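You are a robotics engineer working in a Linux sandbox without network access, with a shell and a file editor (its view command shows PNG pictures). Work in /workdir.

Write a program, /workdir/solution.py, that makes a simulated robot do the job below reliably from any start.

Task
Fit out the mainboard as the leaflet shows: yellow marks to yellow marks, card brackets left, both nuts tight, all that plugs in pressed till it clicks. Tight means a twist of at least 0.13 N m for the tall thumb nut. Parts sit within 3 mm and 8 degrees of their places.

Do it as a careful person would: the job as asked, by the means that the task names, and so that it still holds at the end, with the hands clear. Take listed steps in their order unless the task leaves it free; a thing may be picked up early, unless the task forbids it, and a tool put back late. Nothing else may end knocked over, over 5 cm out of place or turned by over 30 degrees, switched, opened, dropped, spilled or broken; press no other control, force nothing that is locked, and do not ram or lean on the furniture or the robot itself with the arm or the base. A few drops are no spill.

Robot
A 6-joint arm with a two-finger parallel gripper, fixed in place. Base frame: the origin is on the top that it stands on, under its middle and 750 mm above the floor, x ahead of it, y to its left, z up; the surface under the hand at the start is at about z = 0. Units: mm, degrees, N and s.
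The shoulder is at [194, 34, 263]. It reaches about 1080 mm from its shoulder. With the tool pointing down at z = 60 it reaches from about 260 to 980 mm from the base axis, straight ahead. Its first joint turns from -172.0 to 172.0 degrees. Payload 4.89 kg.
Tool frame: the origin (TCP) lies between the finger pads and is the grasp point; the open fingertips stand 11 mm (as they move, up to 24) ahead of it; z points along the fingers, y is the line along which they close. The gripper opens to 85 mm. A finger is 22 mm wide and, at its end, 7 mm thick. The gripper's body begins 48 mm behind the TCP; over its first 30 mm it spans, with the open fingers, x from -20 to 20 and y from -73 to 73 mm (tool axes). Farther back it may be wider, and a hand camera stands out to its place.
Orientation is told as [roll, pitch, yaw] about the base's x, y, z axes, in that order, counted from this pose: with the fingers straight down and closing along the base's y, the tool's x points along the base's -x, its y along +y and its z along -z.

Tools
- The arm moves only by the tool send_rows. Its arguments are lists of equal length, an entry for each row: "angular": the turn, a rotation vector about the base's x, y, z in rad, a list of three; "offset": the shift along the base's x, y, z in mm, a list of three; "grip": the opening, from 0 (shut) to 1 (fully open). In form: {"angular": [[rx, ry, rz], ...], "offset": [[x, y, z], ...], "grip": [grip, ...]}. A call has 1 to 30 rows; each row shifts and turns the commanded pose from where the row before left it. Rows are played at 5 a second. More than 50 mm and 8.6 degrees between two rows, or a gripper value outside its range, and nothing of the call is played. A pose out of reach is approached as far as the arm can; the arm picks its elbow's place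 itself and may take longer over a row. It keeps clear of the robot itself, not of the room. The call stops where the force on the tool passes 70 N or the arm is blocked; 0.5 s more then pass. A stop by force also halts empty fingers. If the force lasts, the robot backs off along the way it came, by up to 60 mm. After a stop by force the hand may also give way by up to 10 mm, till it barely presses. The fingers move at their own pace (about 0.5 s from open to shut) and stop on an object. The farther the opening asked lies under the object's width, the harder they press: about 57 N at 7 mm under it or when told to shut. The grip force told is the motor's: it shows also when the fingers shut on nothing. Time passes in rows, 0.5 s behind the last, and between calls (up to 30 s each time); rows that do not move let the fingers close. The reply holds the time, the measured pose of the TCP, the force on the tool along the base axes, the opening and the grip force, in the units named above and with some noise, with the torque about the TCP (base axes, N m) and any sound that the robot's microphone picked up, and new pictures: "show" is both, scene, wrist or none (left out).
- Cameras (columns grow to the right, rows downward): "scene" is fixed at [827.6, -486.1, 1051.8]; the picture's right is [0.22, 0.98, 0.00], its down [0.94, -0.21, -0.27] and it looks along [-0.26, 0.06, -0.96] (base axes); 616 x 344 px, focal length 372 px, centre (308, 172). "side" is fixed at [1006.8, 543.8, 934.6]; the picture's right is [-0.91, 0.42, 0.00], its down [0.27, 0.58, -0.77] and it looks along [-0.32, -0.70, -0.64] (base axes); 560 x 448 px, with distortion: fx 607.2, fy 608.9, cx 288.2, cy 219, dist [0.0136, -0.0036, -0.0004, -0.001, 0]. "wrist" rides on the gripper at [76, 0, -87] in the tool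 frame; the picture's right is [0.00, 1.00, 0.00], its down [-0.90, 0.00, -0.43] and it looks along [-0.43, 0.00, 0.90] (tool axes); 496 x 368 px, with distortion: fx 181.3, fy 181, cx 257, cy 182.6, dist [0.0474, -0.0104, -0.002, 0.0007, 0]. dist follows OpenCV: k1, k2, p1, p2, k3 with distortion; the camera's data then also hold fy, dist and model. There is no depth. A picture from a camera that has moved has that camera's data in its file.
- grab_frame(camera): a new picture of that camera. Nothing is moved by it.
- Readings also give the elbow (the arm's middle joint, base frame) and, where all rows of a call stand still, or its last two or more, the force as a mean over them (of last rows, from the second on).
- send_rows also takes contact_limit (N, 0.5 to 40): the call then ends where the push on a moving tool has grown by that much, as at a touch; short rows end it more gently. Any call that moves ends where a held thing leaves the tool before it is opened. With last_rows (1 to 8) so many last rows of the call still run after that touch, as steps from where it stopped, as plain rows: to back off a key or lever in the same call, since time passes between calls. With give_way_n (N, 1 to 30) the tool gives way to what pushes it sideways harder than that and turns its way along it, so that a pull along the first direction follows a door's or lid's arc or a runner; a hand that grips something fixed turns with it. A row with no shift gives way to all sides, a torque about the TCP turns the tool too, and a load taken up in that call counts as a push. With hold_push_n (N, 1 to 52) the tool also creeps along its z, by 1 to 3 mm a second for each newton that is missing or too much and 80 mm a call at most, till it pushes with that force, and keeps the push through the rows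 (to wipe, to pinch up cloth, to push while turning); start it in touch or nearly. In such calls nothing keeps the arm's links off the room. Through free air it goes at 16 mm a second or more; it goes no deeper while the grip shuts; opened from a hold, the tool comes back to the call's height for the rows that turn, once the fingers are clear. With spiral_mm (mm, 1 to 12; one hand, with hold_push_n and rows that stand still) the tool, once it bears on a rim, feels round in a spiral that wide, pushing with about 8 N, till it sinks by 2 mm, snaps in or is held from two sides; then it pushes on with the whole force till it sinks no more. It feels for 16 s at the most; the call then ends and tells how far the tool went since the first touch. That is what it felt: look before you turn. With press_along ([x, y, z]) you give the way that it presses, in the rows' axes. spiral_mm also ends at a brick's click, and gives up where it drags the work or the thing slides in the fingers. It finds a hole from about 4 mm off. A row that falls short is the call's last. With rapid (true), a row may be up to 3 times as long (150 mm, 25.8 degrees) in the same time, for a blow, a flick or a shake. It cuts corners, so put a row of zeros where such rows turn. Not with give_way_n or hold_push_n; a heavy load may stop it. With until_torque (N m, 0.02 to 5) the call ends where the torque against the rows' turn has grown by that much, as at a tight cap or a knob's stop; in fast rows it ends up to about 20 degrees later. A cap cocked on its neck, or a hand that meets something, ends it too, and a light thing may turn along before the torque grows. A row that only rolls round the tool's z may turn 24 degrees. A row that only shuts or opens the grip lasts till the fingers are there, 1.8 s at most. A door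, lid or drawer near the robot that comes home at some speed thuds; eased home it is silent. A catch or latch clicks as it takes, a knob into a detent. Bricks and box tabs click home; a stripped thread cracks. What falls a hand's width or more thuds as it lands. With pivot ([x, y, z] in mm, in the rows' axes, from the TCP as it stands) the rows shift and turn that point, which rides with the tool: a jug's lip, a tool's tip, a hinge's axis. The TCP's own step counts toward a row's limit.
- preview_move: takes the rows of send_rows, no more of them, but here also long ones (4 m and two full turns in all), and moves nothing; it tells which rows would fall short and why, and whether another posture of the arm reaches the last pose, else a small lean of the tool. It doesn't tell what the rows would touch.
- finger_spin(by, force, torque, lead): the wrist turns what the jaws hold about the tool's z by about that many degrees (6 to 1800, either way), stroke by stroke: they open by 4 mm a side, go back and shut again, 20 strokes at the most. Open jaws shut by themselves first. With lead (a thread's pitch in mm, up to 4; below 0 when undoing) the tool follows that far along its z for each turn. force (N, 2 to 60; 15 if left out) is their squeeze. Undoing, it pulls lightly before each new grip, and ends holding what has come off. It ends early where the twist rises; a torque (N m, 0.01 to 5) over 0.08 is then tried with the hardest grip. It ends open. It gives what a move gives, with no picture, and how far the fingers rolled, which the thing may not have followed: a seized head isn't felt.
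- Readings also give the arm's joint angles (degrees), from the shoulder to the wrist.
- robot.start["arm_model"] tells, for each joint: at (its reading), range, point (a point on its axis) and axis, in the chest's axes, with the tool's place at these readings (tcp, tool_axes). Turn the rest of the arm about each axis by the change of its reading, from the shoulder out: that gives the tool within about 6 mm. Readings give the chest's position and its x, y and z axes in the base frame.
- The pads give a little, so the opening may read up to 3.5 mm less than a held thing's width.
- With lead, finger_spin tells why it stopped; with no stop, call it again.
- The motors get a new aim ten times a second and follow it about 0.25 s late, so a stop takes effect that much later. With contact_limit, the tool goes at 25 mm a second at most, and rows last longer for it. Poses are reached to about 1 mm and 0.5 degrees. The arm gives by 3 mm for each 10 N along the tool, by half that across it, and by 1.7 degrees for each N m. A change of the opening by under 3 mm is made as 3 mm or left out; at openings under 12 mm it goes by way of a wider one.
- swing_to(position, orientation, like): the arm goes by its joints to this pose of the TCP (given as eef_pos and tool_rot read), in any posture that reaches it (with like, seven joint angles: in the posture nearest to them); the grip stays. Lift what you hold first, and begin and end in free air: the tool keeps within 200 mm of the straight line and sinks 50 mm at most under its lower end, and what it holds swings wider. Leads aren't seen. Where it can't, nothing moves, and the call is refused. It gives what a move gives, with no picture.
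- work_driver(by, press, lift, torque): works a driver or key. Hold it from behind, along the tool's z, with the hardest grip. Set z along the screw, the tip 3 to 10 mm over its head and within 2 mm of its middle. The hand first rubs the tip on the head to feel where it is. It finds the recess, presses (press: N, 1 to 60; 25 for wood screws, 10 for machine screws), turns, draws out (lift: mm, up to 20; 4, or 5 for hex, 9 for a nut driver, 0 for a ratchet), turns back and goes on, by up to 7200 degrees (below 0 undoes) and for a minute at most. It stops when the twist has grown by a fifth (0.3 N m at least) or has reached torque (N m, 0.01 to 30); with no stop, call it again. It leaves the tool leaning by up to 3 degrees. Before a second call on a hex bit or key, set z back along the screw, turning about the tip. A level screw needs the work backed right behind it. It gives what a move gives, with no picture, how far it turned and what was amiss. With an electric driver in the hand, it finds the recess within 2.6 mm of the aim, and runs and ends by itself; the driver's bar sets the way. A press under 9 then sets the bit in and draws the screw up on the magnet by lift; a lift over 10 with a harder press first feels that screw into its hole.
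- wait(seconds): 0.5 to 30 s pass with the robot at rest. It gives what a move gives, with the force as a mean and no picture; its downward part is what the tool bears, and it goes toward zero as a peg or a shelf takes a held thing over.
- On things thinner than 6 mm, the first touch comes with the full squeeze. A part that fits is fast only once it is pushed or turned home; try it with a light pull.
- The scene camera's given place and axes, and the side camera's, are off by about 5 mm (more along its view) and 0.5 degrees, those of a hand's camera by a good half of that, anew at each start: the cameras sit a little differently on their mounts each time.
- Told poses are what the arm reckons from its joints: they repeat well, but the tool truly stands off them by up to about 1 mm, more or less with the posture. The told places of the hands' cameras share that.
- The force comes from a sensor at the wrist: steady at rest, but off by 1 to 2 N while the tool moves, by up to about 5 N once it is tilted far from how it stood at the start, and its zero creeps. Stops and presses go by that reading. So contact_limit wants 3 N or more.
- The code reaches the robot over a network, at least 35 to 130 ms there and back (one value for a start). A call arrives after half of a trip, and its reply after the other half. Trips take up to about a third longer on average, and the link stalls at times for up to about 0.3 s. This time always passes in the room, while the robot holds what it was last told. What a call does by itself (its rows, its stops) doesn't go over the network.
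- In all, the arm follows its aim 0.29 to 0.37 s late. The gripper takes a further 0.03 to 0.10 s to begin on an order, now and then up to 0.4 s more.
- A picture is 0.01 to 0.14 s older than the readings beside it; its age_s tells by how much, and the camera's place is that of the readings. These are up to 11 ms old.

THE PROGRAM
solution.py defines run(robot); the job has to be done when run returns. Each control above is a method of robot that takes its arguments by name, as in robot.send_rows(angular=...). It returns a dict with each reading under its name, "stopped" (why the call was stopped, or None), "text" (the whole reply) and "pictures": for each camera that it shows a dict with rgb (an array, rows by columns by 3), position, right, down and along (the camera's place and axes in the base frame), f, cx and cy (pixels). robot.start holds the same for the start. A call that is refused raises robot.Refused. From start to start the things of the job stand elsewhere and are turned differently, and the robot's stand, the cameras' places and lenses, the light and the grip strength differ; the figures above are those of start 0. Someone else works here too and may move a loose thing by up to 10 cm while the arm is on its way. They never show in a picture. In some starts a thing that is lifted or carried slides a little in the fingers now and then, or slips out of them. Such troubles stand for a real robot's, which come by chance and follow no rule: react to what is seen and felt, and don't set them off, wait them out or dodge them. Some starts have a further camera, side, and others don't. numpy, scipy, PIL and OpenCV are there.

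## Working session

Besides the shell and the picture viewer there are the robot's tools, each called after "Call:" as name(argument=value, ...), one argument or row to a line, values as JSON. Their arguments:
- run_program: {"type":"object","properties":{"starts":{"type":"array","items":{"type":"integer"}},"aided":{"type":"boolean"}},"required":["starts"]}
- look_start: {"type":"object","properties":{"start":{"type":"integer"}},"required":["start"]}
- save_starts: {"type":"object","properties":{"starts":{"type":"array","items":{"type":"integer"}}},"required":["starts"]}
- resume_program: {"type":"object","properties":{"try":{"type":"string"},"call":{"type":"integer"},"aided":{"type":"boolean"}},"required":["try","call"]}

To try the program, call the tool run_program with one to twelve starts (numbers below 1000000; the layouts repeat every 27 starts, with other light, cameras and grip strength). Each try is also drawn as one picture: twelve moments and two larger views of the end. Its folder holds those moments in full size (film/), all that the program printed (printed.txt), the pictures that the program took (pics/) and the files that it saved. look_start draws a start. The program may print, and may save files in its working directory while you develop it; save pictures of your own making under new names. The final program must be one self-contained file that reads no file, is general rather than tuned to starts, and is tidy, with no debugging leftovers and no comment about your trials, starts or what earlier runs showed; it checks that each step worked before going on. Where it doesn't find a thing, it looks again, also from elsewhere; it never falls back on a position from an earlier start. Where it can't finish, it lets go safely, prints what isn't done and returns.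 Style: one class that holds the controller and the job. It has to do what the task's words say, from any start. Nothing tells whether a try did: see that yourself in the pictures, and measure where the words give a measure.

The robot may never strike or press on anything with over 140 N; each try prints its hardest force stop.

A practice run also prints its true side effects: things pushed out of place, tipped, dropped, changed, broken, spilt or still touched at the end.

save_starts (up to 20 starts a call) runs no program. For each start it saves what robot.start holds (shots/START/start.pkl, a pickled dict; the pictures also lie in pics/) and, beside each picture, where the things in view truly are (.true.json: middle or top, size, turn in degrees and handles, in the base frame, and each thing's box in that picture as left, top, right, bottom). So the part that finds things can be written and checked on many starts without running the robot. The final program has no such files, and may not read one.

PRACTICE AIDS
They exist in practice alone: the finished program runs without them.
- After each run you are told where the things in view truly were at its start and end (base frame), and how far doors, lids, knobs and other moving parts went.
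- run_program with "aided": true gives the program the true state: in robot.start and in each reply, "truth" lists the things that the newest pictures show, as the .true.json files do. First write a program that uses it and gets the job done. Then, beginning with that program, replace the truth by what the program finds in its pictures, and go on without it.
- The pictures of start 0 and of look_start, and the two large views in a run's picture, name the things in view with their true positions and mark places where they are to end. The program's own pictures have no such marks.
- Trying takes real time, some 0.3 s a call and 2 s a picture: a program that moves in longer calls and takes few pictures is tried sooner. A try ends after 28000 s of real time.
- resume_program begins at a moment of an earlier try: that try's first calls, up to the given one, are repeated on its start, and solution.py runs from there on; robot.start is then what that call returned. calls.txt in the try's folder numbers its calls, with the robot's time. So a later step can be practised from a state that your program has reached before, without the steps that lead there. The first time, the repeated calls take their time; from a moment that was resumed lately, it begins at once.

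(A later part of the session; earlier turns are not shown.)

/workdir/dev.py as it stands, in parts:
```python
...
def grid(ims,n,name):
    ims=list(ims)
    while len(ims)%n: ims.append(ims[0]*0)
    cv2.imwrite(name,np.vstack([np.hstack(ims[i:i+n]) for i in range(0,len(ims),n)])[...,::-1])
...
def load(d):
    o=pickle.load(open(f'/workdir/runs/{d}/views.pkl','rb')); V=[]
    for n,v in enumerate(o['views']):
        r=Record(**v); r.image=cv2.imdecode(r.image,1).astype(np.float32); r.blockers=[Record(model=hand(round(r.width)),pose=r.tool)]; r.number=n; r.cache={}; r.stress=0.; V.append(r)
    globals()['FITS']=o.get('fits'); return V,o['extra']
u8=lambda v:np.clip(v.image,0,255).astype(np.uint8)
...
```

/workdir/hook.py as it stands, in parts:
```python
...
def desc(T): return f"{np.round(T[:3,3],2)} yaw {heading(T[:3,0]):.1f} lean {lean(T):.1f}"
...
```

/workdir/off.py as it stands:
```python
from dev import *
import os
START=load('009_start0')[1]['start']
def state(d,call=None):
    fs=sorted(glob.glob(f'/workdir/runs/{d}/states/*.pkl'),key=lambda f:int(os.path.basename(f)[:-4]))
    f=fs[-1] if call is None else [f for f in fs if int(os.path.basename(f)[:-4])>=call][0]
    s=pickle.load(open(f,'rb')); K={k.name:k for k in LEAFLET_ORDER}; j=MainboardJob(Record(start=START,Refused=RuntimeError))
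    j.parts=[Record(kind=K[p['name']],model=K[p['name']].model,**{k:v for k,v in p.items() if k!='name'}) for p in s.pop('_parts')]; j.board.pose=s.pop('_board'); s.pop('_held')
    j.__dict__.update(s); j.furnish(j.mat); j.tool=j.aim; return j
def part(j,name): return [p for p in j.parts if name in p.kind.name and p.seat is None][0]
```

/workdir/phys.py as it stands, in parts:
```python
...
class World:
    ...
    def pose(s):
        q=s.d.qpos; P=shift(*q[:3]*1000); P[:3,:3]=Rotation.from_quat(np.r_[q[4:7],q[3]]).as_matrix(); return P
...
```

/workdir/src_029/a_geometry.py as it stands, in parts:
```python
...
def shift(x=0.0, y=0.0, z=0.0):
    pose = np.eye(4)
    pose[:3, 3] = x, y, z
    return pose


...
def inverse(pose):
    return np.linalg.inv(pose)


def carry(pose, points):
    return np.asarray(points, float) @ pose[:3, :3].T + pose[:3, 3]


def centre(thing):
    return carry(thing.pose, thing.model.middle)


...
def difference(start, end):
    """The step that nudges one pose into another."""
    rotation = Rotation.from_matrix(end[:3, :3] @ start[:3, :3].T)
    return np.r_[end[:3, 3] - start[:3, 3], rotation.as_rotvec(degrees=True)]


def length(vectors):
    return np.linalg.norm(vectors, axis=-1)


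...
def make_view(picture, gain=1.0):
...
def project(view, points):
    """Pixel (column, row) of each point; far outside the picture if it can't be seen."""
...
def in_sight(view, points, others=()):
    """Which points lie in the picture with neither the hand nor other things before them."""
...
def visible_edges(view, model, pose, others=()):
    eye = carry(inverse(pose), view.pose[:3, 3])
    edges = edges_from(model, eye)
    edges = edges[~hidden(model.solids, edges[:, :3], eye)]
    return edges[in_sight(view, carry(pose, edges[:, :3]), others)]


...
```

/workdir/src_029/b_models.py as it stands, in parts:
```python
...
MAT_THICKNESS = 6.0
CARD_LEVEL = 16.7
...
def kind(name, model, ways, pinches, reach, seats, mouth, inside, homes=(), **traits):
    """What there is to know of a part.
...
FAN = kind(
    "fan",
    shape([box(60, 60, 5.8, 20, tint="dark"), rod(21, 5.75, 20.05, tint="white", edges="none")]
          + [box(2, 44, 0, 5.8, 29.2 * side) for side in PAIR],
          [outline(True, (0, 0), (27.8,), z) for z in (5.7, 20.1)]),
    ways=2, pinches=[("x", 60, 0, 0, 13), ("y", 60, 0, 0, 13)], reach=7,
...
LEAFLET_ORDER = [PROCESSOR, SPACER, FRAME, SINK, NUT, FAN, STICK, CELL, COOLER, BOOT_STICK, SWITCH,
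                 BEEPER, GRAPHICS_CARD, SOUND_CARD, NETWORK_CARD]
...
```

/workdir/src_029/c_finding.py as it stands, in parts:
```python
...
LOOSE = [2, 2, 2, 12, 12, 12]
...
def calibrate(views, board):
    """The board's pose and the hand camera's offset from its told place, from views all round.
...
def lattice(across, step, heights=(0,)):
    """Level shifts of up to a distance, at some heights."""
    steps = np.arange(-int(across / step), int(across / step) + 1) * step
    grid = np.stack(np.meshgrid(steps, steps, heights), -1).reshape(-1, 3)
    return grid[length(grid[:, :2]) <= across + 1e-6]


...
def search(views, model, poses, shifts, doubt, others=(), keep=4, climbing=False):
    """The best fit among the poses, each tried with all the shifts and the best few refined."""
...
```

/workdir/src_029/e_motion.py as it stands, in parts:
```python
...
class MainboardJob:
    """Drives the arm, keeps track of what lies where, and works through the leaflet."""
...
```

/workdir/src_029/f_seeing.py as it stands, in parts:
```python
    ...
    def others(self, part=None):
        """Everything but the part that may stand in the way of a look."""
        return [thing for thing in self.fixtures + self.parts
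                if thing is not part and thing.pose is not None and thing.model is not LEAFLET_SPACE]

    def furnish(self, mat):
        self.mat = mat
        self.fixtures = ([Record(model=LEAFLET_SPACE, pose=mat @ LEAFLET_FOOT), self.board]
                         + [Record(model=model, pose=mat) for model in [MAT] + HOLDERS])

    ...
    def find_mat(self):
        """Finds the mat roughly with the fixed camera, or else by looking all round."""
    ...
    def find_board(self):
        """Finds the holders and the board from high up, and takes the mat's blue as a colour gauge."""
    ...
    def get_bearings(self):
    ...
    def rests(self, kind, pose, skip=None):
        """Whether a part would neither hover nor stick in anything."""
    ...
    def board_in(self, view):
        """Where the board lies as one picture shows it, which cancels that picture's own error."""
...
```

```bash
cd /workdir; cat > t40.py <<'EOF'
"fan fit in the final looks of a run"
from off import *
import json
from PIL import Image
def pic(r,f):
    d=json.load(open(f'runs/{r}/pics/{f}.json')); d['rgb']=np.array(Image.open(f'runs/{r}/pics/{f}.png').convert('RGB')); return d
for r in sys.argv[1:]:
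    t=time.time()
    ns=sorted(int(os.path.basename(f).split('_')[0]) for f in glob.glob(f'runs/{r}/pics/*_wrist.png'))
    j=MainboardJob(Record(start=START|dict(pictures=dict(scene=pic(r,'000_scene'))),Refused=RuntimeError))
    def view(n):
        v=make_view(pic(r,f'{n:03d}_wrist'),j.gain); v.told=v.pose; v.pose=v.told@j.mount; v.n=n; return v
    j.glide=lambda *a,**k:None; j.look_at=lambda *a,**k:view(ns[1]); j.lifted=lambda *a:None
    j.find_mat(); j.find_board()
    P=j.board.pose.copy(); P[2,3]=CARD_LEVEL+MAT_THICKNESS
    f=calibrate([view(n) for n in ns[2:6]],P); j.mount=f.mount; j.board.pose=f.pose
    j.parts=[Record(kind=k,model=k.model,seat=s,pose=f.pose@s) for k in LEAFLET_ORDER for s in k.seats]
    fan=j.parts[7]; c=centre(fan)
    # first look at the fan: 151 mm over it, slanting by 15 degrees
    def isit(n):
        p=np.array(json.load(open(f'runs/{r}/pics/{n:03d}_wrist.json'))['position'])-c
        return abs(p[2]-130-FAN.model.radius/2)<3 and abs(length(p[:2])-p[2]*np.tan(np.radians(15)))<4
    cand=[n for n in ns if isit(n)]
    print(r,desc(f.pose),cand)
    for n in cand[-1:]:
        v=view(n); goal=j.board_in(v)@fan.seat
        fit=search([v],fan.model,[goal],lattice(3,.75),[1.5,1.5,.5,2,2,3],j.others(fan))
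        print('  first',n,desc(inverse(goal)@fit.pose),f'score {fit.score:.2f} merit {fit.merit:.2f} e {fit.edges:.2f} c {fit.colours:.2f}')
        vs=[view(m) for m in (n-2,n-1,n+1,n+2,n+3) if m in ns]; vs=[w for w in vs if in_sight(w,c[None])[0]]
        goal=f.pose@fan.seat
        fit=search(vs,fan.model,[goal],lattice(4,1,(-2,0,2)),LOOSE,j.others(fan))
        print('  many',[w.n for w in vs],desc(inverse(goal)@fit.pose),f'score {fit.score:.2f} merit {fit.merit:.2f} e {fit.edges:.2f} c {fit.colours:.2f}', 'rests',j.rests(FAN,fit.pose,fan),round(time.time()-t),flush=True)
EOF
export OMP_NUM_THREADS=1; grep -n "CARD_LEVEL\|MAT_THICKNESS" src/b_models.py | head -4; (timeout 200 python t40.py 029_start270 029_start273 029_start276 029_start285 029_start286 > tmp/o1.txt 2>&1 &  timeout 200 python t40.py 029_start271 029_start288 029_start290 029_start292 029_start294 > tmp/o2.txt 2>&1; wait); cat tmp/o1.txt tmp/o2.txt
```

```text
8:MAT_THICKNESS = 6.0
9:CARD_LEVEL = 16.7
13:MAT = shape([box(920, 400, -MAT_THICKNESS, 0, y=-40, tint="mat", edges="top")])
15:LEAFLET_FOOT = shift(0, 185, -MAT_THICKNESS) @ turn("x", -24)
029_start270 [ 496.93 -402.63   22.7 ] yaw 89.7 lean 0.0 [560]
  first 560 [-0.61  1.97 -0.07] yaw 0.2 lean 1.0 score 0.75 merit 0.57 e 0.35 c 0.35
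  many [558, 559, 561, 562, 563] [-0.74  2.16  0.17] yaw -0.1 lean 0.7 score 0.67 merit 0.60 e 0.31 c 0.43 rests True 8
029_start273 [ 585.89 -428.2    22.7 ] yaw -91.2 lean 0.0 [499]
  first 499 [ 0.27 -1.37 -0.32] yaw -0.3 lean 1.8 score 0.72 merit 0.55 e 0.31 c 0.34
  many [497, 498, 500, 501, 502] [ 0.54 -0.78 -0.15] yaw -0.3 lean 0.9 score 0.65 merit 0.60 e 0.33 c 0.44 rests True 8
029_start276 [ 546.19 -399.6    22.7 ] yaw 90.1 lean 0.0 [535]
  first 535 [ 0.97 -1.39  0.08] yaw 0.5 lean 1.1 score 0.74 merit 0.50 e 0.29 c 0.29
  many [533, 534, 536, 537, 538] [ 1.03 -1.34  0.1 ] yaw 0.1 lean 0.7 score 0.64 merit 0.58 e 0.28 c 0.47 rests True 8
029_start285 [ 596.68 -354.56   22.7 ] yaw 89.6 lean 0.0 [480]
  first 480 [ 0.57 -1.51  0.04] yaw 0.4 lean 1.1 score 0.79 merit 0.58 e 0.32 c 0.36
  many [478, 479, 481, 482, 483] [ 0.91 -1.83  0.29] yaw 0.1 lean 0.2 score 0.63 merit 0.58 e 0.30 c 0.45 rests True 8
029_start286 [ 596.41 -400.39   22.7 ] yaw 90.0 lean 0.0 [482]
  first 482 [ 0.11 -1.5   0.17] yaw 0.3 lean 0.7 score 0.69 merit 0.59 e 0.30 c 0.38
  many [480, 481, 483, 484, 485] [-0.05 -1.62  0.23] yaw 0.3 lean 0.4 score 0.61 merit 0.55 e 0.27 c 0.42 rests True 9
029_start271 [ 545.62 -362.87   22.7 ] yaw -91.7 lean 0.0 [603]
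  first 603 [ 0.77  2.06 -0.27] yaw 0.1 lean 0.6 score 0.65 merit 0.52 e 0.28 c 0.31
  many [601, 602, 604, 605, 606] [1.39 1.88 0.16] yaw -0.4 lean 1.0 score 0.58 merit 0.52 e 0.29 c 0.34 rests True 8
029_start288 [ 596.79 -398.55   22.7 ] yaw 89.8 lean 0.0 [545]
  first 545 [-0.6  -0.98 -0.23] yaw -0.0 lean 1.3 score 0.74 merit 0.55 e 0.28 c 0.33
  many [543, 544, 546, 547, 548] [-1.19 -1.07 -0.06] yaw -0.0 lean 0.6 score 0.63 merit 0.55 e 0.27 c 0.42 rests True 8
029_start290 [ 545.02 -398.96   22.7 ] yaw 90.2 lean 0.0 [546]
  first 546 [-0.73  0.73 -0.17] yaw -0.0 lean 1.9 score 0.74 merit 0.53 e 0.30 c 0.32
  many [544, 545, 547, 548, 549] [-0.18  0.83  0.14] yaw -0.2 lean 0.8 score 0.62 merit 0.56 e 0.28 c 0.46 rests True 9
029_start292 [ 545.4  -349.35   22.7 ] yaw 89.4 lean 0.0 [565]
  first 565 [ 0.04  1.24 -0.14] yaw -0.0 lean 0.5 score 0.76 merit 0.60 e 0.34 c 0.37
  many [563, 564, 566, 567, 568] [-0.02  1.61 -0.  ] yaw -0.5 lean 0.4 score 0.60 merit 0.55 e 0.26 c 0.47 rests True 8
029_start294 [ 596.09 -349.59   22.7 ] yaw 90.2 lean 0.0 [586]
  first 586 [ 0.    1.14 -0.19] yaw 0.6 lean 1.5 score 0.66 merit 0.52 e 0.32 c 0.31
  many [584, 585, 587, 588, 589] [-0.34  1.04  0.55] yaw 0.6 lean 0.7 score 0.54 merit 0.52 e 0.28 c 0.44 rests True 8
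```

```bash
cd /workdir; cat > t41.py <<'EOF'
"replay get_bearings of a run on its pictures; time and memory"
from off import *
import json, resource
from PIL import Image
def pic(r,f):
    d=json.load(open(f'runs/{r}/pics/{f}.json')); d['rgb']=np.array(Image.open(f'runs/{r}/pics/{f}.png').convert('RGB')); return d
mem=lambda:resource.getrusage(resource.RUSAGE_SELF).ru_maxrss//1024
r=sys.argv[1]; t=time.time(); print('start',mem())
ns=sorted(int(os.path.basename(f).split('_')[0]) for f in glob.glob(f'runs/{r}/pics/*_wrist.png'))[1:]
j=MainboardJob(Record(start=START|dict(pictures=dict(scene=pic(r,'000_scene'))),Refused=RuntimeError))
def look(*a,**k):
    if not ns: print('out of pictures',a,round(time.time()-t),'s',mem(),'MB', [p.kind.name for p in j.parts if p.pose is None]); sys.exit()
    n=ns.pop(0); v=make_view(pic(r,f'{n:03d}_wrist'),j.gain); v.told=v.pose; v.pose=v.told@j.mount; print(n,round(time.time()-t),mem(),end=' | ',flush=True); return v
def level():
    e=shift(z=22.7-j.board.pose[2,3]); j.board.pose=e@j.board.pose; j.furnish(e@j.mat)
j.glide=lambda *a,**k:None; j.look_at=j.look_from=look; j.lifted=lambda *a:None; j.feel_level=level
ns=ns[:20]
j.get_bearings()
EOF
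export OMP_NUM_THREADS=1; (timeout 200 python t41.py 029_start282 > tmp/o1.txt 2>&1 &  timeout 200 python t41.py 029_start275 > tmp/o2.txt 2>&1; wait); cat tmp/o1.txt tmp/o2.txt; dmesg 2>/dev/null | tail -5; cat /sys/fs/cgroup/memory.events /sys/fs/cgroup/memory.max /sys/fs/cgroup/memory.peak 2>/dev/null; grep -n "lru_cache\|@cache\|\.cache" src/*.py; for r in 273 276 285 286 288 290 292 294; do ls runs/029_start$r/pics | grep wrist.png | tail -22 | awk -F_ '{printf "%s ", $1}'; echo; done; ls runs/029_start275 runs/029_start275/pics | tr '\n' ' '
```

```text
start 145
2 3 145 | 8 5 173 | 10 5 173 | 11 5 173 | 13 5 173 | 14 5 173 | 16 5 173 | 17 6 173 | 18 6 173 | 20 6 173 | 21 6 173 | 22 6 173 | 24 6 173 | 25 6 173 | 26 6 173 | 28 6 173 | 29 6 173 | 30 6 173 | 32 6 173 | 33 6 173 | start 145
2 3 145 | 8 6 174 | 10 6 174 | 11 6 174 | 13 6 174 | 14 6 174 | 16 6 174 | 17 6 174 | 18 6 174 | 20 6 174 | 21 6 174 | 22 6 174 | 24 6 174 | 25 6 174 | 26 6 174 | 28 6 174 | 29 6 174 | 31 6 174 | 32 6 174 | 34 6 174 | out of pictures (array([728.34354172, -87.99419805,  18.154864  ]), np.float64(146.60883284400288), 0) 27 s 361 MB ['spacer', 'spacer', 'thumb nut', 'chipset cooler', 'power switch', 'beeper']
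src/a_geometry.py:9:from functools import lru_cache
src/b_models.py:193:@lru_cache
src/c_finding.py:37:    if tint not in view.cache:
src/c_finding.py:47:        view.cache[tint] = found.astype(np.float32)
src/c_finding.py:48:    return view.cache[tint]
src/c_finding.py:53:    if "edges" not in view.cache:
src/c_finding.py:64:        view.cache["edges"] = np.vstack(maps)
src/c_finding.py:65:    return view.cache["edges"]
src/c_finding.py:191:        for tint in tints if "new" in view.cache else tints - {"new"}:
src/c_finding.py:435:    view.cache["new"] = np.float32(np.clip(length(now - shade[..., None] * then) / slack - 1, 0, 1))
src/c_finding.py:444:    new = [sample(ndimage.grey_opening(view.cache["new"], 3), project(view, points)) for view in views]
src/f_seeing.py:163:        if "new" not in views[0].cache:
445 446 451 470 471 472 478 497 498 499 500 501 502 503 504 505 506 507 508 509 510 511 
495 496 500 515 516 517 521 533 534 535 536 537 538 539 540 541 543 544 545 546 547 548 
439 440 444 458 459 460 464 478 479 480 481 482 483 484 485 486 487 488 489 490 492 493 
443 444 448 462 463 464 468 480 481 482 483 484 485 486 487 488 489 490 491 492 493 494 
509 510 514 525 526 527 531 543 544 545 546 547 548 549 550 551 553 554 555 556 557 558 
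508 509 513 525 526 527 532 544 545 546 547 548 549 550 551 552 553 554 555 556 557 558 
524 525 529 543 544 545 549 563 564 565 566 567 568 569 570 571 572 573 574 575 577 578 
550 551 555 568 569 570 574 584 585 586 587 588 589 590 591 592 594 595 596 597 598 599 
runs/029_start275: pics printed.txt solution.py  runs/029_start275/pics: 000_scene.json 000_scene.png 000_side.json 000_side.png 000_wrist.json 000_wrist.png 002_wrist.json 002_wrist.png 008_wrist.json 008_wrist.png 010_wrist.json 010_wrist.png 011_wrist.json 011_wrist.png 013_wrist.json 013_wrist.png 014_wrist.json 014_wrist.png 016_wrist.json 016_wrist.png 017_wrist.json 017_wrist.png 018_wrist.json 018_wrist.png 020_wrist.json 020_wrist.png 021_wrist.json 021_wrist.png 022_wrist.json 022_wrist.png 024_wrist.json 024_wrist.png 025_wrist.json 025_wrist.png 026_wrist.json 026_wrist.png 028_wrist.json 028_wrist.png 029_wrist.json 029_wrist.png 031_wrist.json 031_wrist.png 032_wrist.json 032_wrist.png 034_wrist.json 034_wrist.png 035_wrist.json 035_wrist.png 037_wrist.json 037_wrist.png 039_wrist.json 039_wrist.png 040_wrist.json 040_wrist.png 041_wrist.json 041_wrist.png 043_wrist.json 043_wrist.png 044_wrist.json 044_wrist.png 046_wrist.json 046_wrist.png 047_wrist.json 047_wrist.png 
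```

```bash
cd /workdir; export OMP_NUM_THREADS=1; sed -e 's/^j.get_bearings()/import signal,traceback\ndef h(s,f):\n    traceback.print_stack(f); print(mem(),flush=True)\n    g=f\n    while g:\n        if g.f_code.co_filename.endswith("solution.py"): print(g.f_code.co_name,{k:(v if np.size(v)<8 else np.shape(v)) for k,v in g.f_locals.items() if isinstance(v,(int,float,np.ndarray))})\n        g=g.f_back\n    os._exit(0)\nsignal.signal(signal.SIGALRM,h); signal.alarm(40)\nj.get_bearings()/' t41.py > t42.py; timeout 60 python -u t42.py 029_start282 2>&1 | tail -50; grep -n "while " src/*.py
```

```text
start 146
2 3 146 | 8 5 174 | 10 5 174 | 11 5 174 | 13 5 174 | 14 5 174 | 16 5 174 | 17 5 174 | 18 5 174 | 20 5 174 | 21 5 174 | 22 5 174 | 24 5 174 | 25 5 174 | 26 5 174 | 28 5 174 | 29 5 174 | 30 5 174 | 32 5 174 | 33 5 174 |   File "/workdir/t42.py", line 27, in <module>
    j.get_bearings()
  File "/workdir/solution.py", line 1576, in get_bearings
    self.take_stock(views, [part for part in self.parts if part.pose is None])
  File "/workdir/solution.py", line 1590, in take_stock
    self.look_for(lost, views)
  File "/workdir/solution.py", line 1636, in look_for
    fit = search(near, model, poses, shifts, LOOSE, others, 6, askew)
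  File "/workdir/solution.py", line 863, in search
    trials = [best_shift(views, model, pose, shifts, others) for pose in poses]
  File "/workdir/solution.py", line 837, in best_shift
    edges, colours = likeness(views, model, pose, shifts, others)
  File "/workdir/solution.py", line 818, in likeness
    edge_sum += shares @ sample(edge_maps(view), pixels)
  File "/workdir/solution.py", line 284, in sample
    values = cv2.remap(image, padded.reshape(-1, 1024, 2), None, smoothly,
452
sample {'image': (2944, 496), 'pixels': (191, 1764, 2), 'smoothly': 1, 'flat': (336924, 2), 'padded': (337920, 2)}
likeness {'pose': (4, 4), 'shifts': (1764, 3), 'edge_sum': (1764,), 'edge_share': 10.0, 'edges': (191, 7), 'points': (191, 3), '_': (191, 2), 'normals': (191, 2), 'shares': (191,), 'layers': (191,), 'pixels': (191, 1764, 2)}
best_shift {'pose': (4, 4), 'shifts': (1764, 3)}
search {'shifts': (1764, 3), 'keep': 6, 'climbing': False, 'pose': (4, 4)}
look_for {'askew': False, 'spot': array([495.10027795, -34.45464573,   5.91671177]), 'shifts': (1764, 3), 'reach': 24}
take_stock {}
get_bearings {'middle': array([ 489.08843946, -413.82459962,   22.7       ])}
src/e_motion.py:151:        """The clearance at a pose while the fingers go from the last opening to the one now wanted."""
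src/f_seeing.py:221:        while len(tops) and len(found) < 4:
src/g_handling.py:118:        while len(spots) < 8 and np.isfinite(merits.max()):
src/g_handling.py:301:        """Brings the held part to a pose, anew while it stands off it to the side."""
src/g_handling.py:488:        while part.seat is None:
```

```bash
cd /workdir; export OMP_NUM_THREADS=1; cat > tmp/tail43.py <<'EOF'
def lf(lost,views):
    print('\nlost',[p.kind.name for p in j.parts if p.pose is None]); print('mat',desc(j.mat),'board',desc(j.board.pose),'gain',j.gain, 'mount',difference(np.eye(4),j.mount))
    items=[(f.model,f.pose) for f in j.fixtures[1:]]
    ims=[]
    for v in views:
        im=u8(v).copy()
        for m,P in items:
            for q in project(v,carry(P,visible_edges(v,m,P,())[:,:3])):
                if np.abs(q).max()<2000: cv2.circle(im,(int(q[0]),int(q[1])),0,(255,0,0),-1)
        ims.append(im)
    grid(ims[:12],4,'v/a.png'); os._exit(0)
j.look_for=lf
_s=search
def search(views,model,*a,**k):
    f=_s(views,model,*a,**k); print([k.name for k in LEAFLET_ORDER if k.model is model],f'{f.merit:.2f} s{f.score:.2f} e{f.edges:.2f} c{f.colours:.2f}',desc(f.pose),flush=True); return f
import off,dev; dev.search=search
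j.get_bearings()
EOF
(grep -v '^j.get_bearings' t41.py; cat tmp/tail43.py) > t43.py; timeout 100 python -u t43.py 029_start282 2>&1 | tail -50
```

```text
start 146
2 3 146 | [] 0.56 s0.54 e0.31 c0.56 [ 498.12 -450.4     6.  ] yaw 90.4 lean 0.0
[] 0.63 s0.61 e0.28 c0.73 [ 489.09 -413.82   22.7 ] yaw -91.6 lean 0.0
8 6 174 | 10 6 174 | 11 6 174 | 13 6 174 | 14 6 174 | 16 6 174 | 17 6 174 | 18 6 174 | 20 6 174 | 21 6 174 | 22 6 174 | 24 6 174 | 25 6 174 | 26 6 174 | 28 6 174 | 29 6 174 | 30 6 174 | 32 6 174 | 33 6 174 | ['processor'] 0.65 s0.57 e0.35 c0.76 [ 611.32 -778.19   23.7 ] yaw 179.8 lean 0.1
['spacer'] 0.04 s0.42 e0.09 c-0.09 [ 679.17 -291.32   13.66] yaw 90.0 lean 0.0
['spacer'] 0.14 s0.31 e0.07 c-0.01 [ 675.56 -247.98   13.92] yaw 90.0 lean 0.1
['socket frame'] 0.76 s0.74 e0.38 c0.81 [ 610.99 -719.45   23.62] yaw 90.2 lean 0.2
['heat sink'] 0.67 s0.64 e0.32 c0.77 [ 681.25 -539.43    5.63] yaw -179.9 lean 1.0
['thumb nut'] 0.22 s0.33 e0.06 c0.09 [ 683.03 -210.64   13.95] yaw 90.0 lean 0.1
['thumb nut'] 0.25 s0.36 e0.05 c0.17 [ 669.27 -169.77   13.88] yaw 90.0 lean 0.1
['fan'] 0.61 s0.62 e0.32 c0.54 [ 680.99 -399.3     5.28] yaw 90.0 lean 0.2
['memory stick'] 0.79 s0.79 e0.46 c0.67 [ 450.56 -207.03   14.  ] yaw 89.8 lean 0.2
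['memory stick'] 0.82 s0.79 e0.47 c0.74 [ 450.46 -168.92   14.05] yaw 90.0 lean 0.1
['memory stick'] 0.79 s0.77 e0.46 c0.68 [ 450.41 -130.93   14.12] yaw 89.9 lean 0.2
['memory stick'] 0.79 s0.78 e0.45 c0.69 [450.42 -92.92  14.06] yaw 90.0 lean 0.3
['coin cell'] 0.65 s0.63 e0.35 c0.66 [ 611.11 -657.45   23.9 ] yaw 90.0 lean 0.0
['boot stick'] 0.68 s0.60 e0.38 c0.77 [ 585.88 -134.83   13.38] yaw 89.2 lean 0.3
['power switch'] 0.15 s0.48 e0.16 c0.00 [ 584.61 -174.67   14.04] yaw 89.9 lean 0.1
['beeper'] 0.15 s0.47 e0.13 c0.00 [ 584.39 -222.51   13.74] yaw 90.0 lean 0.1
['graphics card'] 0.32 s0.65 e0.37 c0.14 [ 391.02 -747.12   14.56] yaw 90.2 lean 1.2
['sound card'] 0.60 s0.60 e0.32 c0.56 [ 446.74 -772.18   15.14] yaw 90.0 lean 1.4
['network card'] 0.65 s0.64 e0.34 c0.64 [ 502.67 -778.72   13.5 ] yaw 90.1 lean 1.4

lost ['spacer', 'spacer', 'thumb nut', 'thumb nut', 'chipset cooler', 'power switch', 'beeper', 'graphics card']
mat [ 495.74 -449.46    6.  ] yaw 90.0 lean 0.0 board [ 485.71 -410.39   22.7 ] yaw -92.0 lean 0.0 gain [1.30198812 1.25749564 1.19729878] mount [ 0.90365972  0.30004111 -4.9856364   0.10050892  0.13202882  0.45214802]
```

View /workdir/v/a.png

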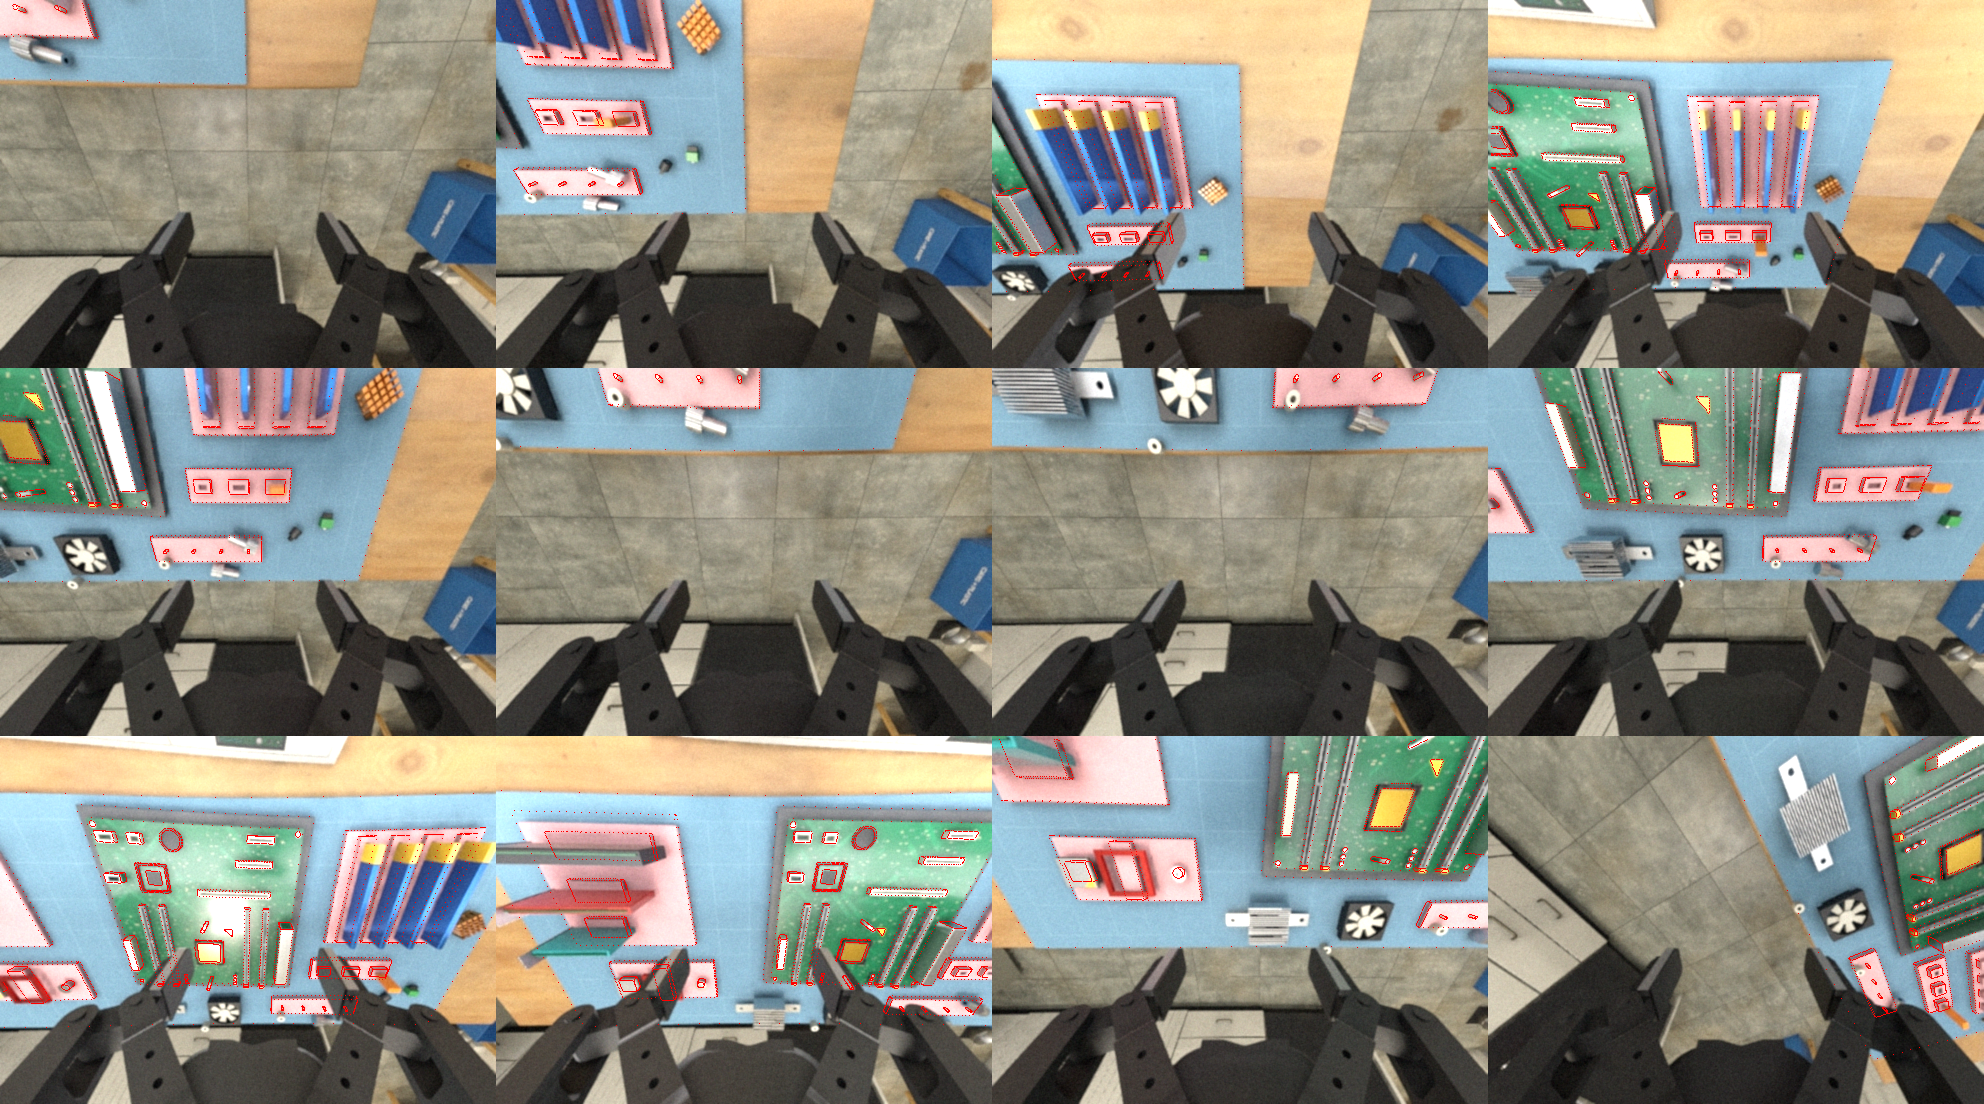

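```bash
cd /workdir; export OMP_NUM_THREADS=1; sed -n 25,66p src/c_finding.py; grep -n '"graphics card"' -B14 -A8 src/b_models.py | head -70; grep -n "COLOURS" -A8 src/b_models.py src/c_finding.py | head -30
sed -i 's/^def lf(lost,views):/def lf(lost,views):\n    os._exit(0)/' t43.py
(for r in 270 271 273; do timeout 60 python -u t43.py 029_start$r 2>&1 | grep -E "card|c-?0\.[0-2]" | cut -c1-55 | sed "s/^/$r /"; done > tmp/o1.txt &  for r in 275 286 288; do timeout 60 python -u t43.py 029_start$r 2>&1 | grep -E "card|c-?0\.[0-2]" | cut -c1-55| sed "s/^/$r /"; done > tmp/o2.txt; wait); cat tmp/o1.txt tmp/o2.txt
```

```text
TALL = 24.0
TALLEST_REST = 85.0
SURE = 0.45
LOOSE = [2, 2, 2, 12, 12, 12]


def within(values, low, high, softness):
    return np.clip(np.minimum(values - low, high - values) / softness + 0.5, 0, 1)


def tint_map(view, tint):
    """How well each pixel has a tint. What is none of the backgrounds counts as metal."""
    if tint not in view.cache:
        if tint == "metal":
            found = 1 - np.max([tint_map(view, name) for name in ("mat", "wood", "pink", "green")], 0)
        else:
            smooth = cv2.GaussianBlur(view.image, (0, 0), 0.6) / 255
            hue, saturation, brightness = cv2.split(cv2.cvtColor(smooth, cv2.COLOR_RGB2HSV))
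            middle, stray, saturations, brightnesses = TINTS[tint]
            found = (within(wrap(hue - middle), -stray, stray, 8)
                     * within(saturation, *saturations, 0.07)
                     * within(brightness, *brightnesses, 0.14))
        view.cache[tint] = found.astype(np.float32)
    return view.cache[tint]


def edge_maps(view):
    """For each direction, how much more than is usual nearby an edge faces that way at a pixel."""
    if "edges" not in view.cache:
        smooth = cv2.GaussianBlur(view.image, (0, 0), 0.7)
        dx, dy = (cv2.Sobel(smooth, cv2.CV_32F, k, 1 - k) / 8 for k in (1, 0))
        xx, xy, yy = (dx * dx).sum(-1), (dx * dy).sum(-1), (dy * dy).sum(-1)
        power = xx + yy + 1e-6
        crest = power / (power + 30) * power / ndimage.maximum_filter(power, 3)
        maps = []
        for angle in np.arange(DIRECTIONS) * np.pi / DIRECTIONS:
            cos, sin = float(np.cos(angle)), float(np.sin(angle))
            facing = crest * ((xx * cos * cos + 2 * xy * cos * sin + yy * sin * sin) / power) ** 3
            maps.append(cv2.GaussianBlur(facing, (0, 0), 0.6) - 0.6 * cv2.blur(facing, (13, 13)))
        view.cache["edges"] = np.vstack(maps)
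    return view.cache["edges"]

155-    seats=[(62, -58, 0)], mouth=4, inside=2.8, stiff=True)
156-BOOT_STICK = kind(
157-    "boot stick", shape([box(12, 4.5, 0, 12), box(18, 9, 12, 44, tint="orange")]),
158-    ways=2, pinches=[("y", 9, 0, 0, 30), ("x", 18, 0, 0, 30)], reach=24,
159-    seats=[(106, -58, 1)], mouth=8.5, inside=4, homes=[(315, -90, 8, 0)], bladed=True)
160-SWITCH = kind(
161-    "power switch",
162-    shape([box(13, 4.8, 0, 7, tint="dark"), box(16, 14, 7, 20, tint="green"), rod(9, 20, 21.6)]),
163-    ways=2, pinches=[("y", 14, 0, 0, 13.5), ("x", 16, 0, 0, 13.5)], reach=9,
164-    seats=[(104, -104, 0.5)], mouth=5.5, inside=2.5, homes=[(270, -90, 8, 0)])
165-BEEPER = kind(
166-    "beeper", shape([box(8, 4.8, 0, 7.3, tint="dark"), rod(15, 7.3, 20.7, tint="dark")]),
167-    ways=2, pinches=[(None, 15, 0, 0, 14)], reach=9,
168-    seats=[(72, -104, 0.5)], mouth=5.5, inside=2.5, homes=[(225, -90, 8, 0)], play=10.0)
169:GRAPHICS_CARD = card("graphics card", 89, 71.95, 14.7, "dark", -42, 105)
170-SOUND_CARD = card("sound card", 39, 71.95, 8.7, "red", -81, 50)
171-NETWORK_CARD = card("network card", 25, 38.95, 8.7, "teal", -109, -5)
172-LEAFLET_ORDER = [PROCESSOR, SPACER, FRAME, SINK, NUT, FAN, STICK, CELL, COOLER, BOOT_STICK, SWITCH,
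173-                 BEEPER, GRAPHICS_CARD, SOUND_CARD, NETWORK_CARD]
174-
175-
176-# ---------------------------------------------------------------- the robot
177-
src/c_finding.py:20:COLOURS = {"mat": (143, 183, 205), "pink": (243, 206, 210), "green": (125, 175, 145),
src/c_finding.py-21-           "wood": (207, 172, 120), "white": (225, 225, 220), "yellow": (240, 215, 120), None: (140, 142, 142)}
src/c_finding.py-22-DIRECTIONS = 8
src/c_finding.py-23-MAP_PITCH = 2.5
src/c_finding.py-24-BOARD_REACH = 145.0
src/c_finding.py-25-TALL = 24.0
src/c_finding.py-26-TALLEST_REST = 85.0
src/c_finding.py-27-SURE = 0.45
src/c_finding.py-28-LOOSE = [2, 2, 2, 12, 12, 12]
--
src/c_finding.py:82:        drawing[inside], covered[inside] = COLOURS[solid.tint], True
src/c_finding.py-83-    drawing = (chroma(drawing) - chroma(drawing)[covered].mean(0)) * covered[..., None]
src/c_finding.py-84-    pixels = project(view, ground := square(reach + model.radius) + middle)
src/c_finding.py-85-    picture = chroma(sample(cv2.GaussianBlur(view.image, (0, 0), 1), pixels))
src/c_finding.py-86-    picture[~framed(view, pixels)] = np.median(chroma(view.image), (0, 1))
src/c_finding.py-87-    best, half = Record(score=-1.0), len(grid) // 2
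src/c_finding.py-88-    for yaw in np.arange(0, 360, 3.0):
src/c_finding.py-89-        spin = cv2.getRotationMatrix2D((half, half), -yaw, 1)
src/c_finding.py-90-        turned, mask = (cv2.warpAffine(np.float32(layer), spin, grid.shape[:2])
270 ['thumb nut'] 0.14 s0.20 e0.02 c0.14 [ 674.16 -165.18  
270 ['thumb nut'] 0.16 s0.22 e0.03 c0.13 [ 675.03 -126.4   
270 ['power switch'] 0.15 s0.41 e0.13 c0.00 [ 587.7  -127.9
270 ['beeper'] 0.19 s0.41 e0.13 c0.04 [ 586.62 -175.55   14
270 ['graphics card'] 0.65 s0.71 e0.34 c0.48 [ 390.51 -699.
270 ['sound card'] 0.70 s0.71 e0.36 c0.65 [ 446.13 -724.36 
270 ['network card'] 0.63 s0.64 e0.31 c0.61 [ 500.98 -731.6
271 ['spacer'] 0.14 s0.25 e0.02 c0.04 [ 724.6  -245.28   13
271 ['spacer'] 0.15 s0.23 e0.03 c0.07 [ 732.54 -199.3    13
271 ['thumb nut'] 0.23 s0.33 e0.04 c0.16 [ 720.52 -159.38  
271 ['thumb nut'] 0.19 s0.27 e0.06 c0.08 [ 733.03 -118.79  
271 ['power switch'] 0.15 s0.37 e0.14 c0.00 [ 635.53 -132.5
271 ['beeper'] 0.15 s0.39 e0.13 c0.00 [ 635.5  -172.75   13
271 ['graphics card'] 0.61 s0.67 e0.32 c0.47 [ 441.76 -697.
271 ['sound card'] 0.71 s0.69 e0.36 c0.75 [ 497.52 -722.66 
271 ['network card'] 0.66 s0.67 e0.35 c0.62 [ 552.17 -729.2
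273 ['spacer'] 0.17 s0.18 e0.05 c0.23 [ 781.91 -198.78   13
273 ['thumb nut'] 0.12 s0.15 e0.00 c0.20 [ 770.24 -159.04  
273 ['thumb nut'] 0.15 s0.21 e0.02 c0.13 [ 776.4  -113.74  
273 ['power switch'] 0.15 s0.38 e0.14 c0.00 [ 684.71 -124.2
273 ['beeper'] 0.15 s0.35 e0.12 c0.00 [ 684.53 -172.1    13
273 ['graphics card'] 0.63 s0.65 e0.38 c0.46 [ 490.75 -696.
273 ['sound card'] 0.68 s0.69 e0.35 c0.64 [ 546.41 -721.37 
273 ['network card'] 0.66 s0.64 e0.34 c0.68 [ 601.51 -728.4
275 ['spacer'] 0.11 s0.21 e0.02 c0.01 [ 722.84 -245.08   13
275 ['spacer'] 0.12 s0.38 e0.07 c-0.02 [ 731.08 -198.17   1
275 ['thumb nut'] 0.12 s0.18 e0.02 c0.09 [ 729.68 -163.16  
275 ['thumb nut'] 0.15 s0.23 e0.03 c0.07 [ 725.96 -112.59  
275 ['power switch'] 0.15 s0.43 e0.16 c0.00 [ 634.39 -125.2
275 ['beeper'] 0.16 s0.41 e0.12 c0.01 [ 634.47 -172.57   13
275 ['graphics card'] 0.61 s0.72 e0.40 c0.38 [ 440.79 -697.
275 ['sound card'] 0.69 s0.68 e0.35 c0.71 [ 496.61 -722.19 
275 ['network card'] 0.64 s0.66 e0.34 c0.55 [ 551.56 -729.1
286 ['spacer'] 0.14 s0.24 e0.04 c0.00 [ 780.3  -244.52   14
286 ['spacer'] 0.34 s0.45 e0.09 c0.27 [ 771.69 -197.74   13
286 ['thumb nut'] 0.16 s0.27 e0.03 c0.03 [ 772.61 -163.9   
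286 ['thumb nut'] 0.15 s0.23 e0.04 c0.03 [ 781.86 -123.96  
286 ['power switch'] 0.15 s0.43 e0.14 c0.00 [ 685.12 -125.4
286 ['beeper'] 0.17 s0.41 e0.11 c0.01 [ 685.1  -173.25   13
286 ['graphics card'] 0.65 s0.66 e0.36 c0.57 [ 491.46 -697.
286 ['sound card'] 0.72 s0.70 e0.35 c0.78 [ 547.14 -722.61 
286 ['network card'] 0.69 s0.71 e0.36 c0.61 [ 602.33 -729.5
288 ['spacer'] 0.15 s0.23 e0.04 c0.05 [ 783.17 -237.28   13
288 ['spacer'] 0.14 s0.22 e0.03 c0.05 [ 772.4  -202.66   13
288 ['thumb nut'] 0.17 s0.28 e0.05 c0.03 [ 779.33 -162.02  
288 ['thumb nut'] 0.11 s0.17 e0.02 c0.04 [ 780.46 -122.29  
288 ['power switch'] 0.15 s0.43 e0.14 c0.00 [ 685.1  -123.6
288 ['beeper'] 0.18 s0.41 e0.09 c0.02 [ 685.17 -171.44   13
288 ['graphics card'] 0.60 s0.69 e0.32 c0.38 [ 492.34 -696.
288 ['sound card'] 0.74 s0.73 e0.36 c0.76 [ 548.03 -721.21 
288 ['network card'] 0.69 s0.68 e0.35 c0.72 [ 602.98 -728.0
```

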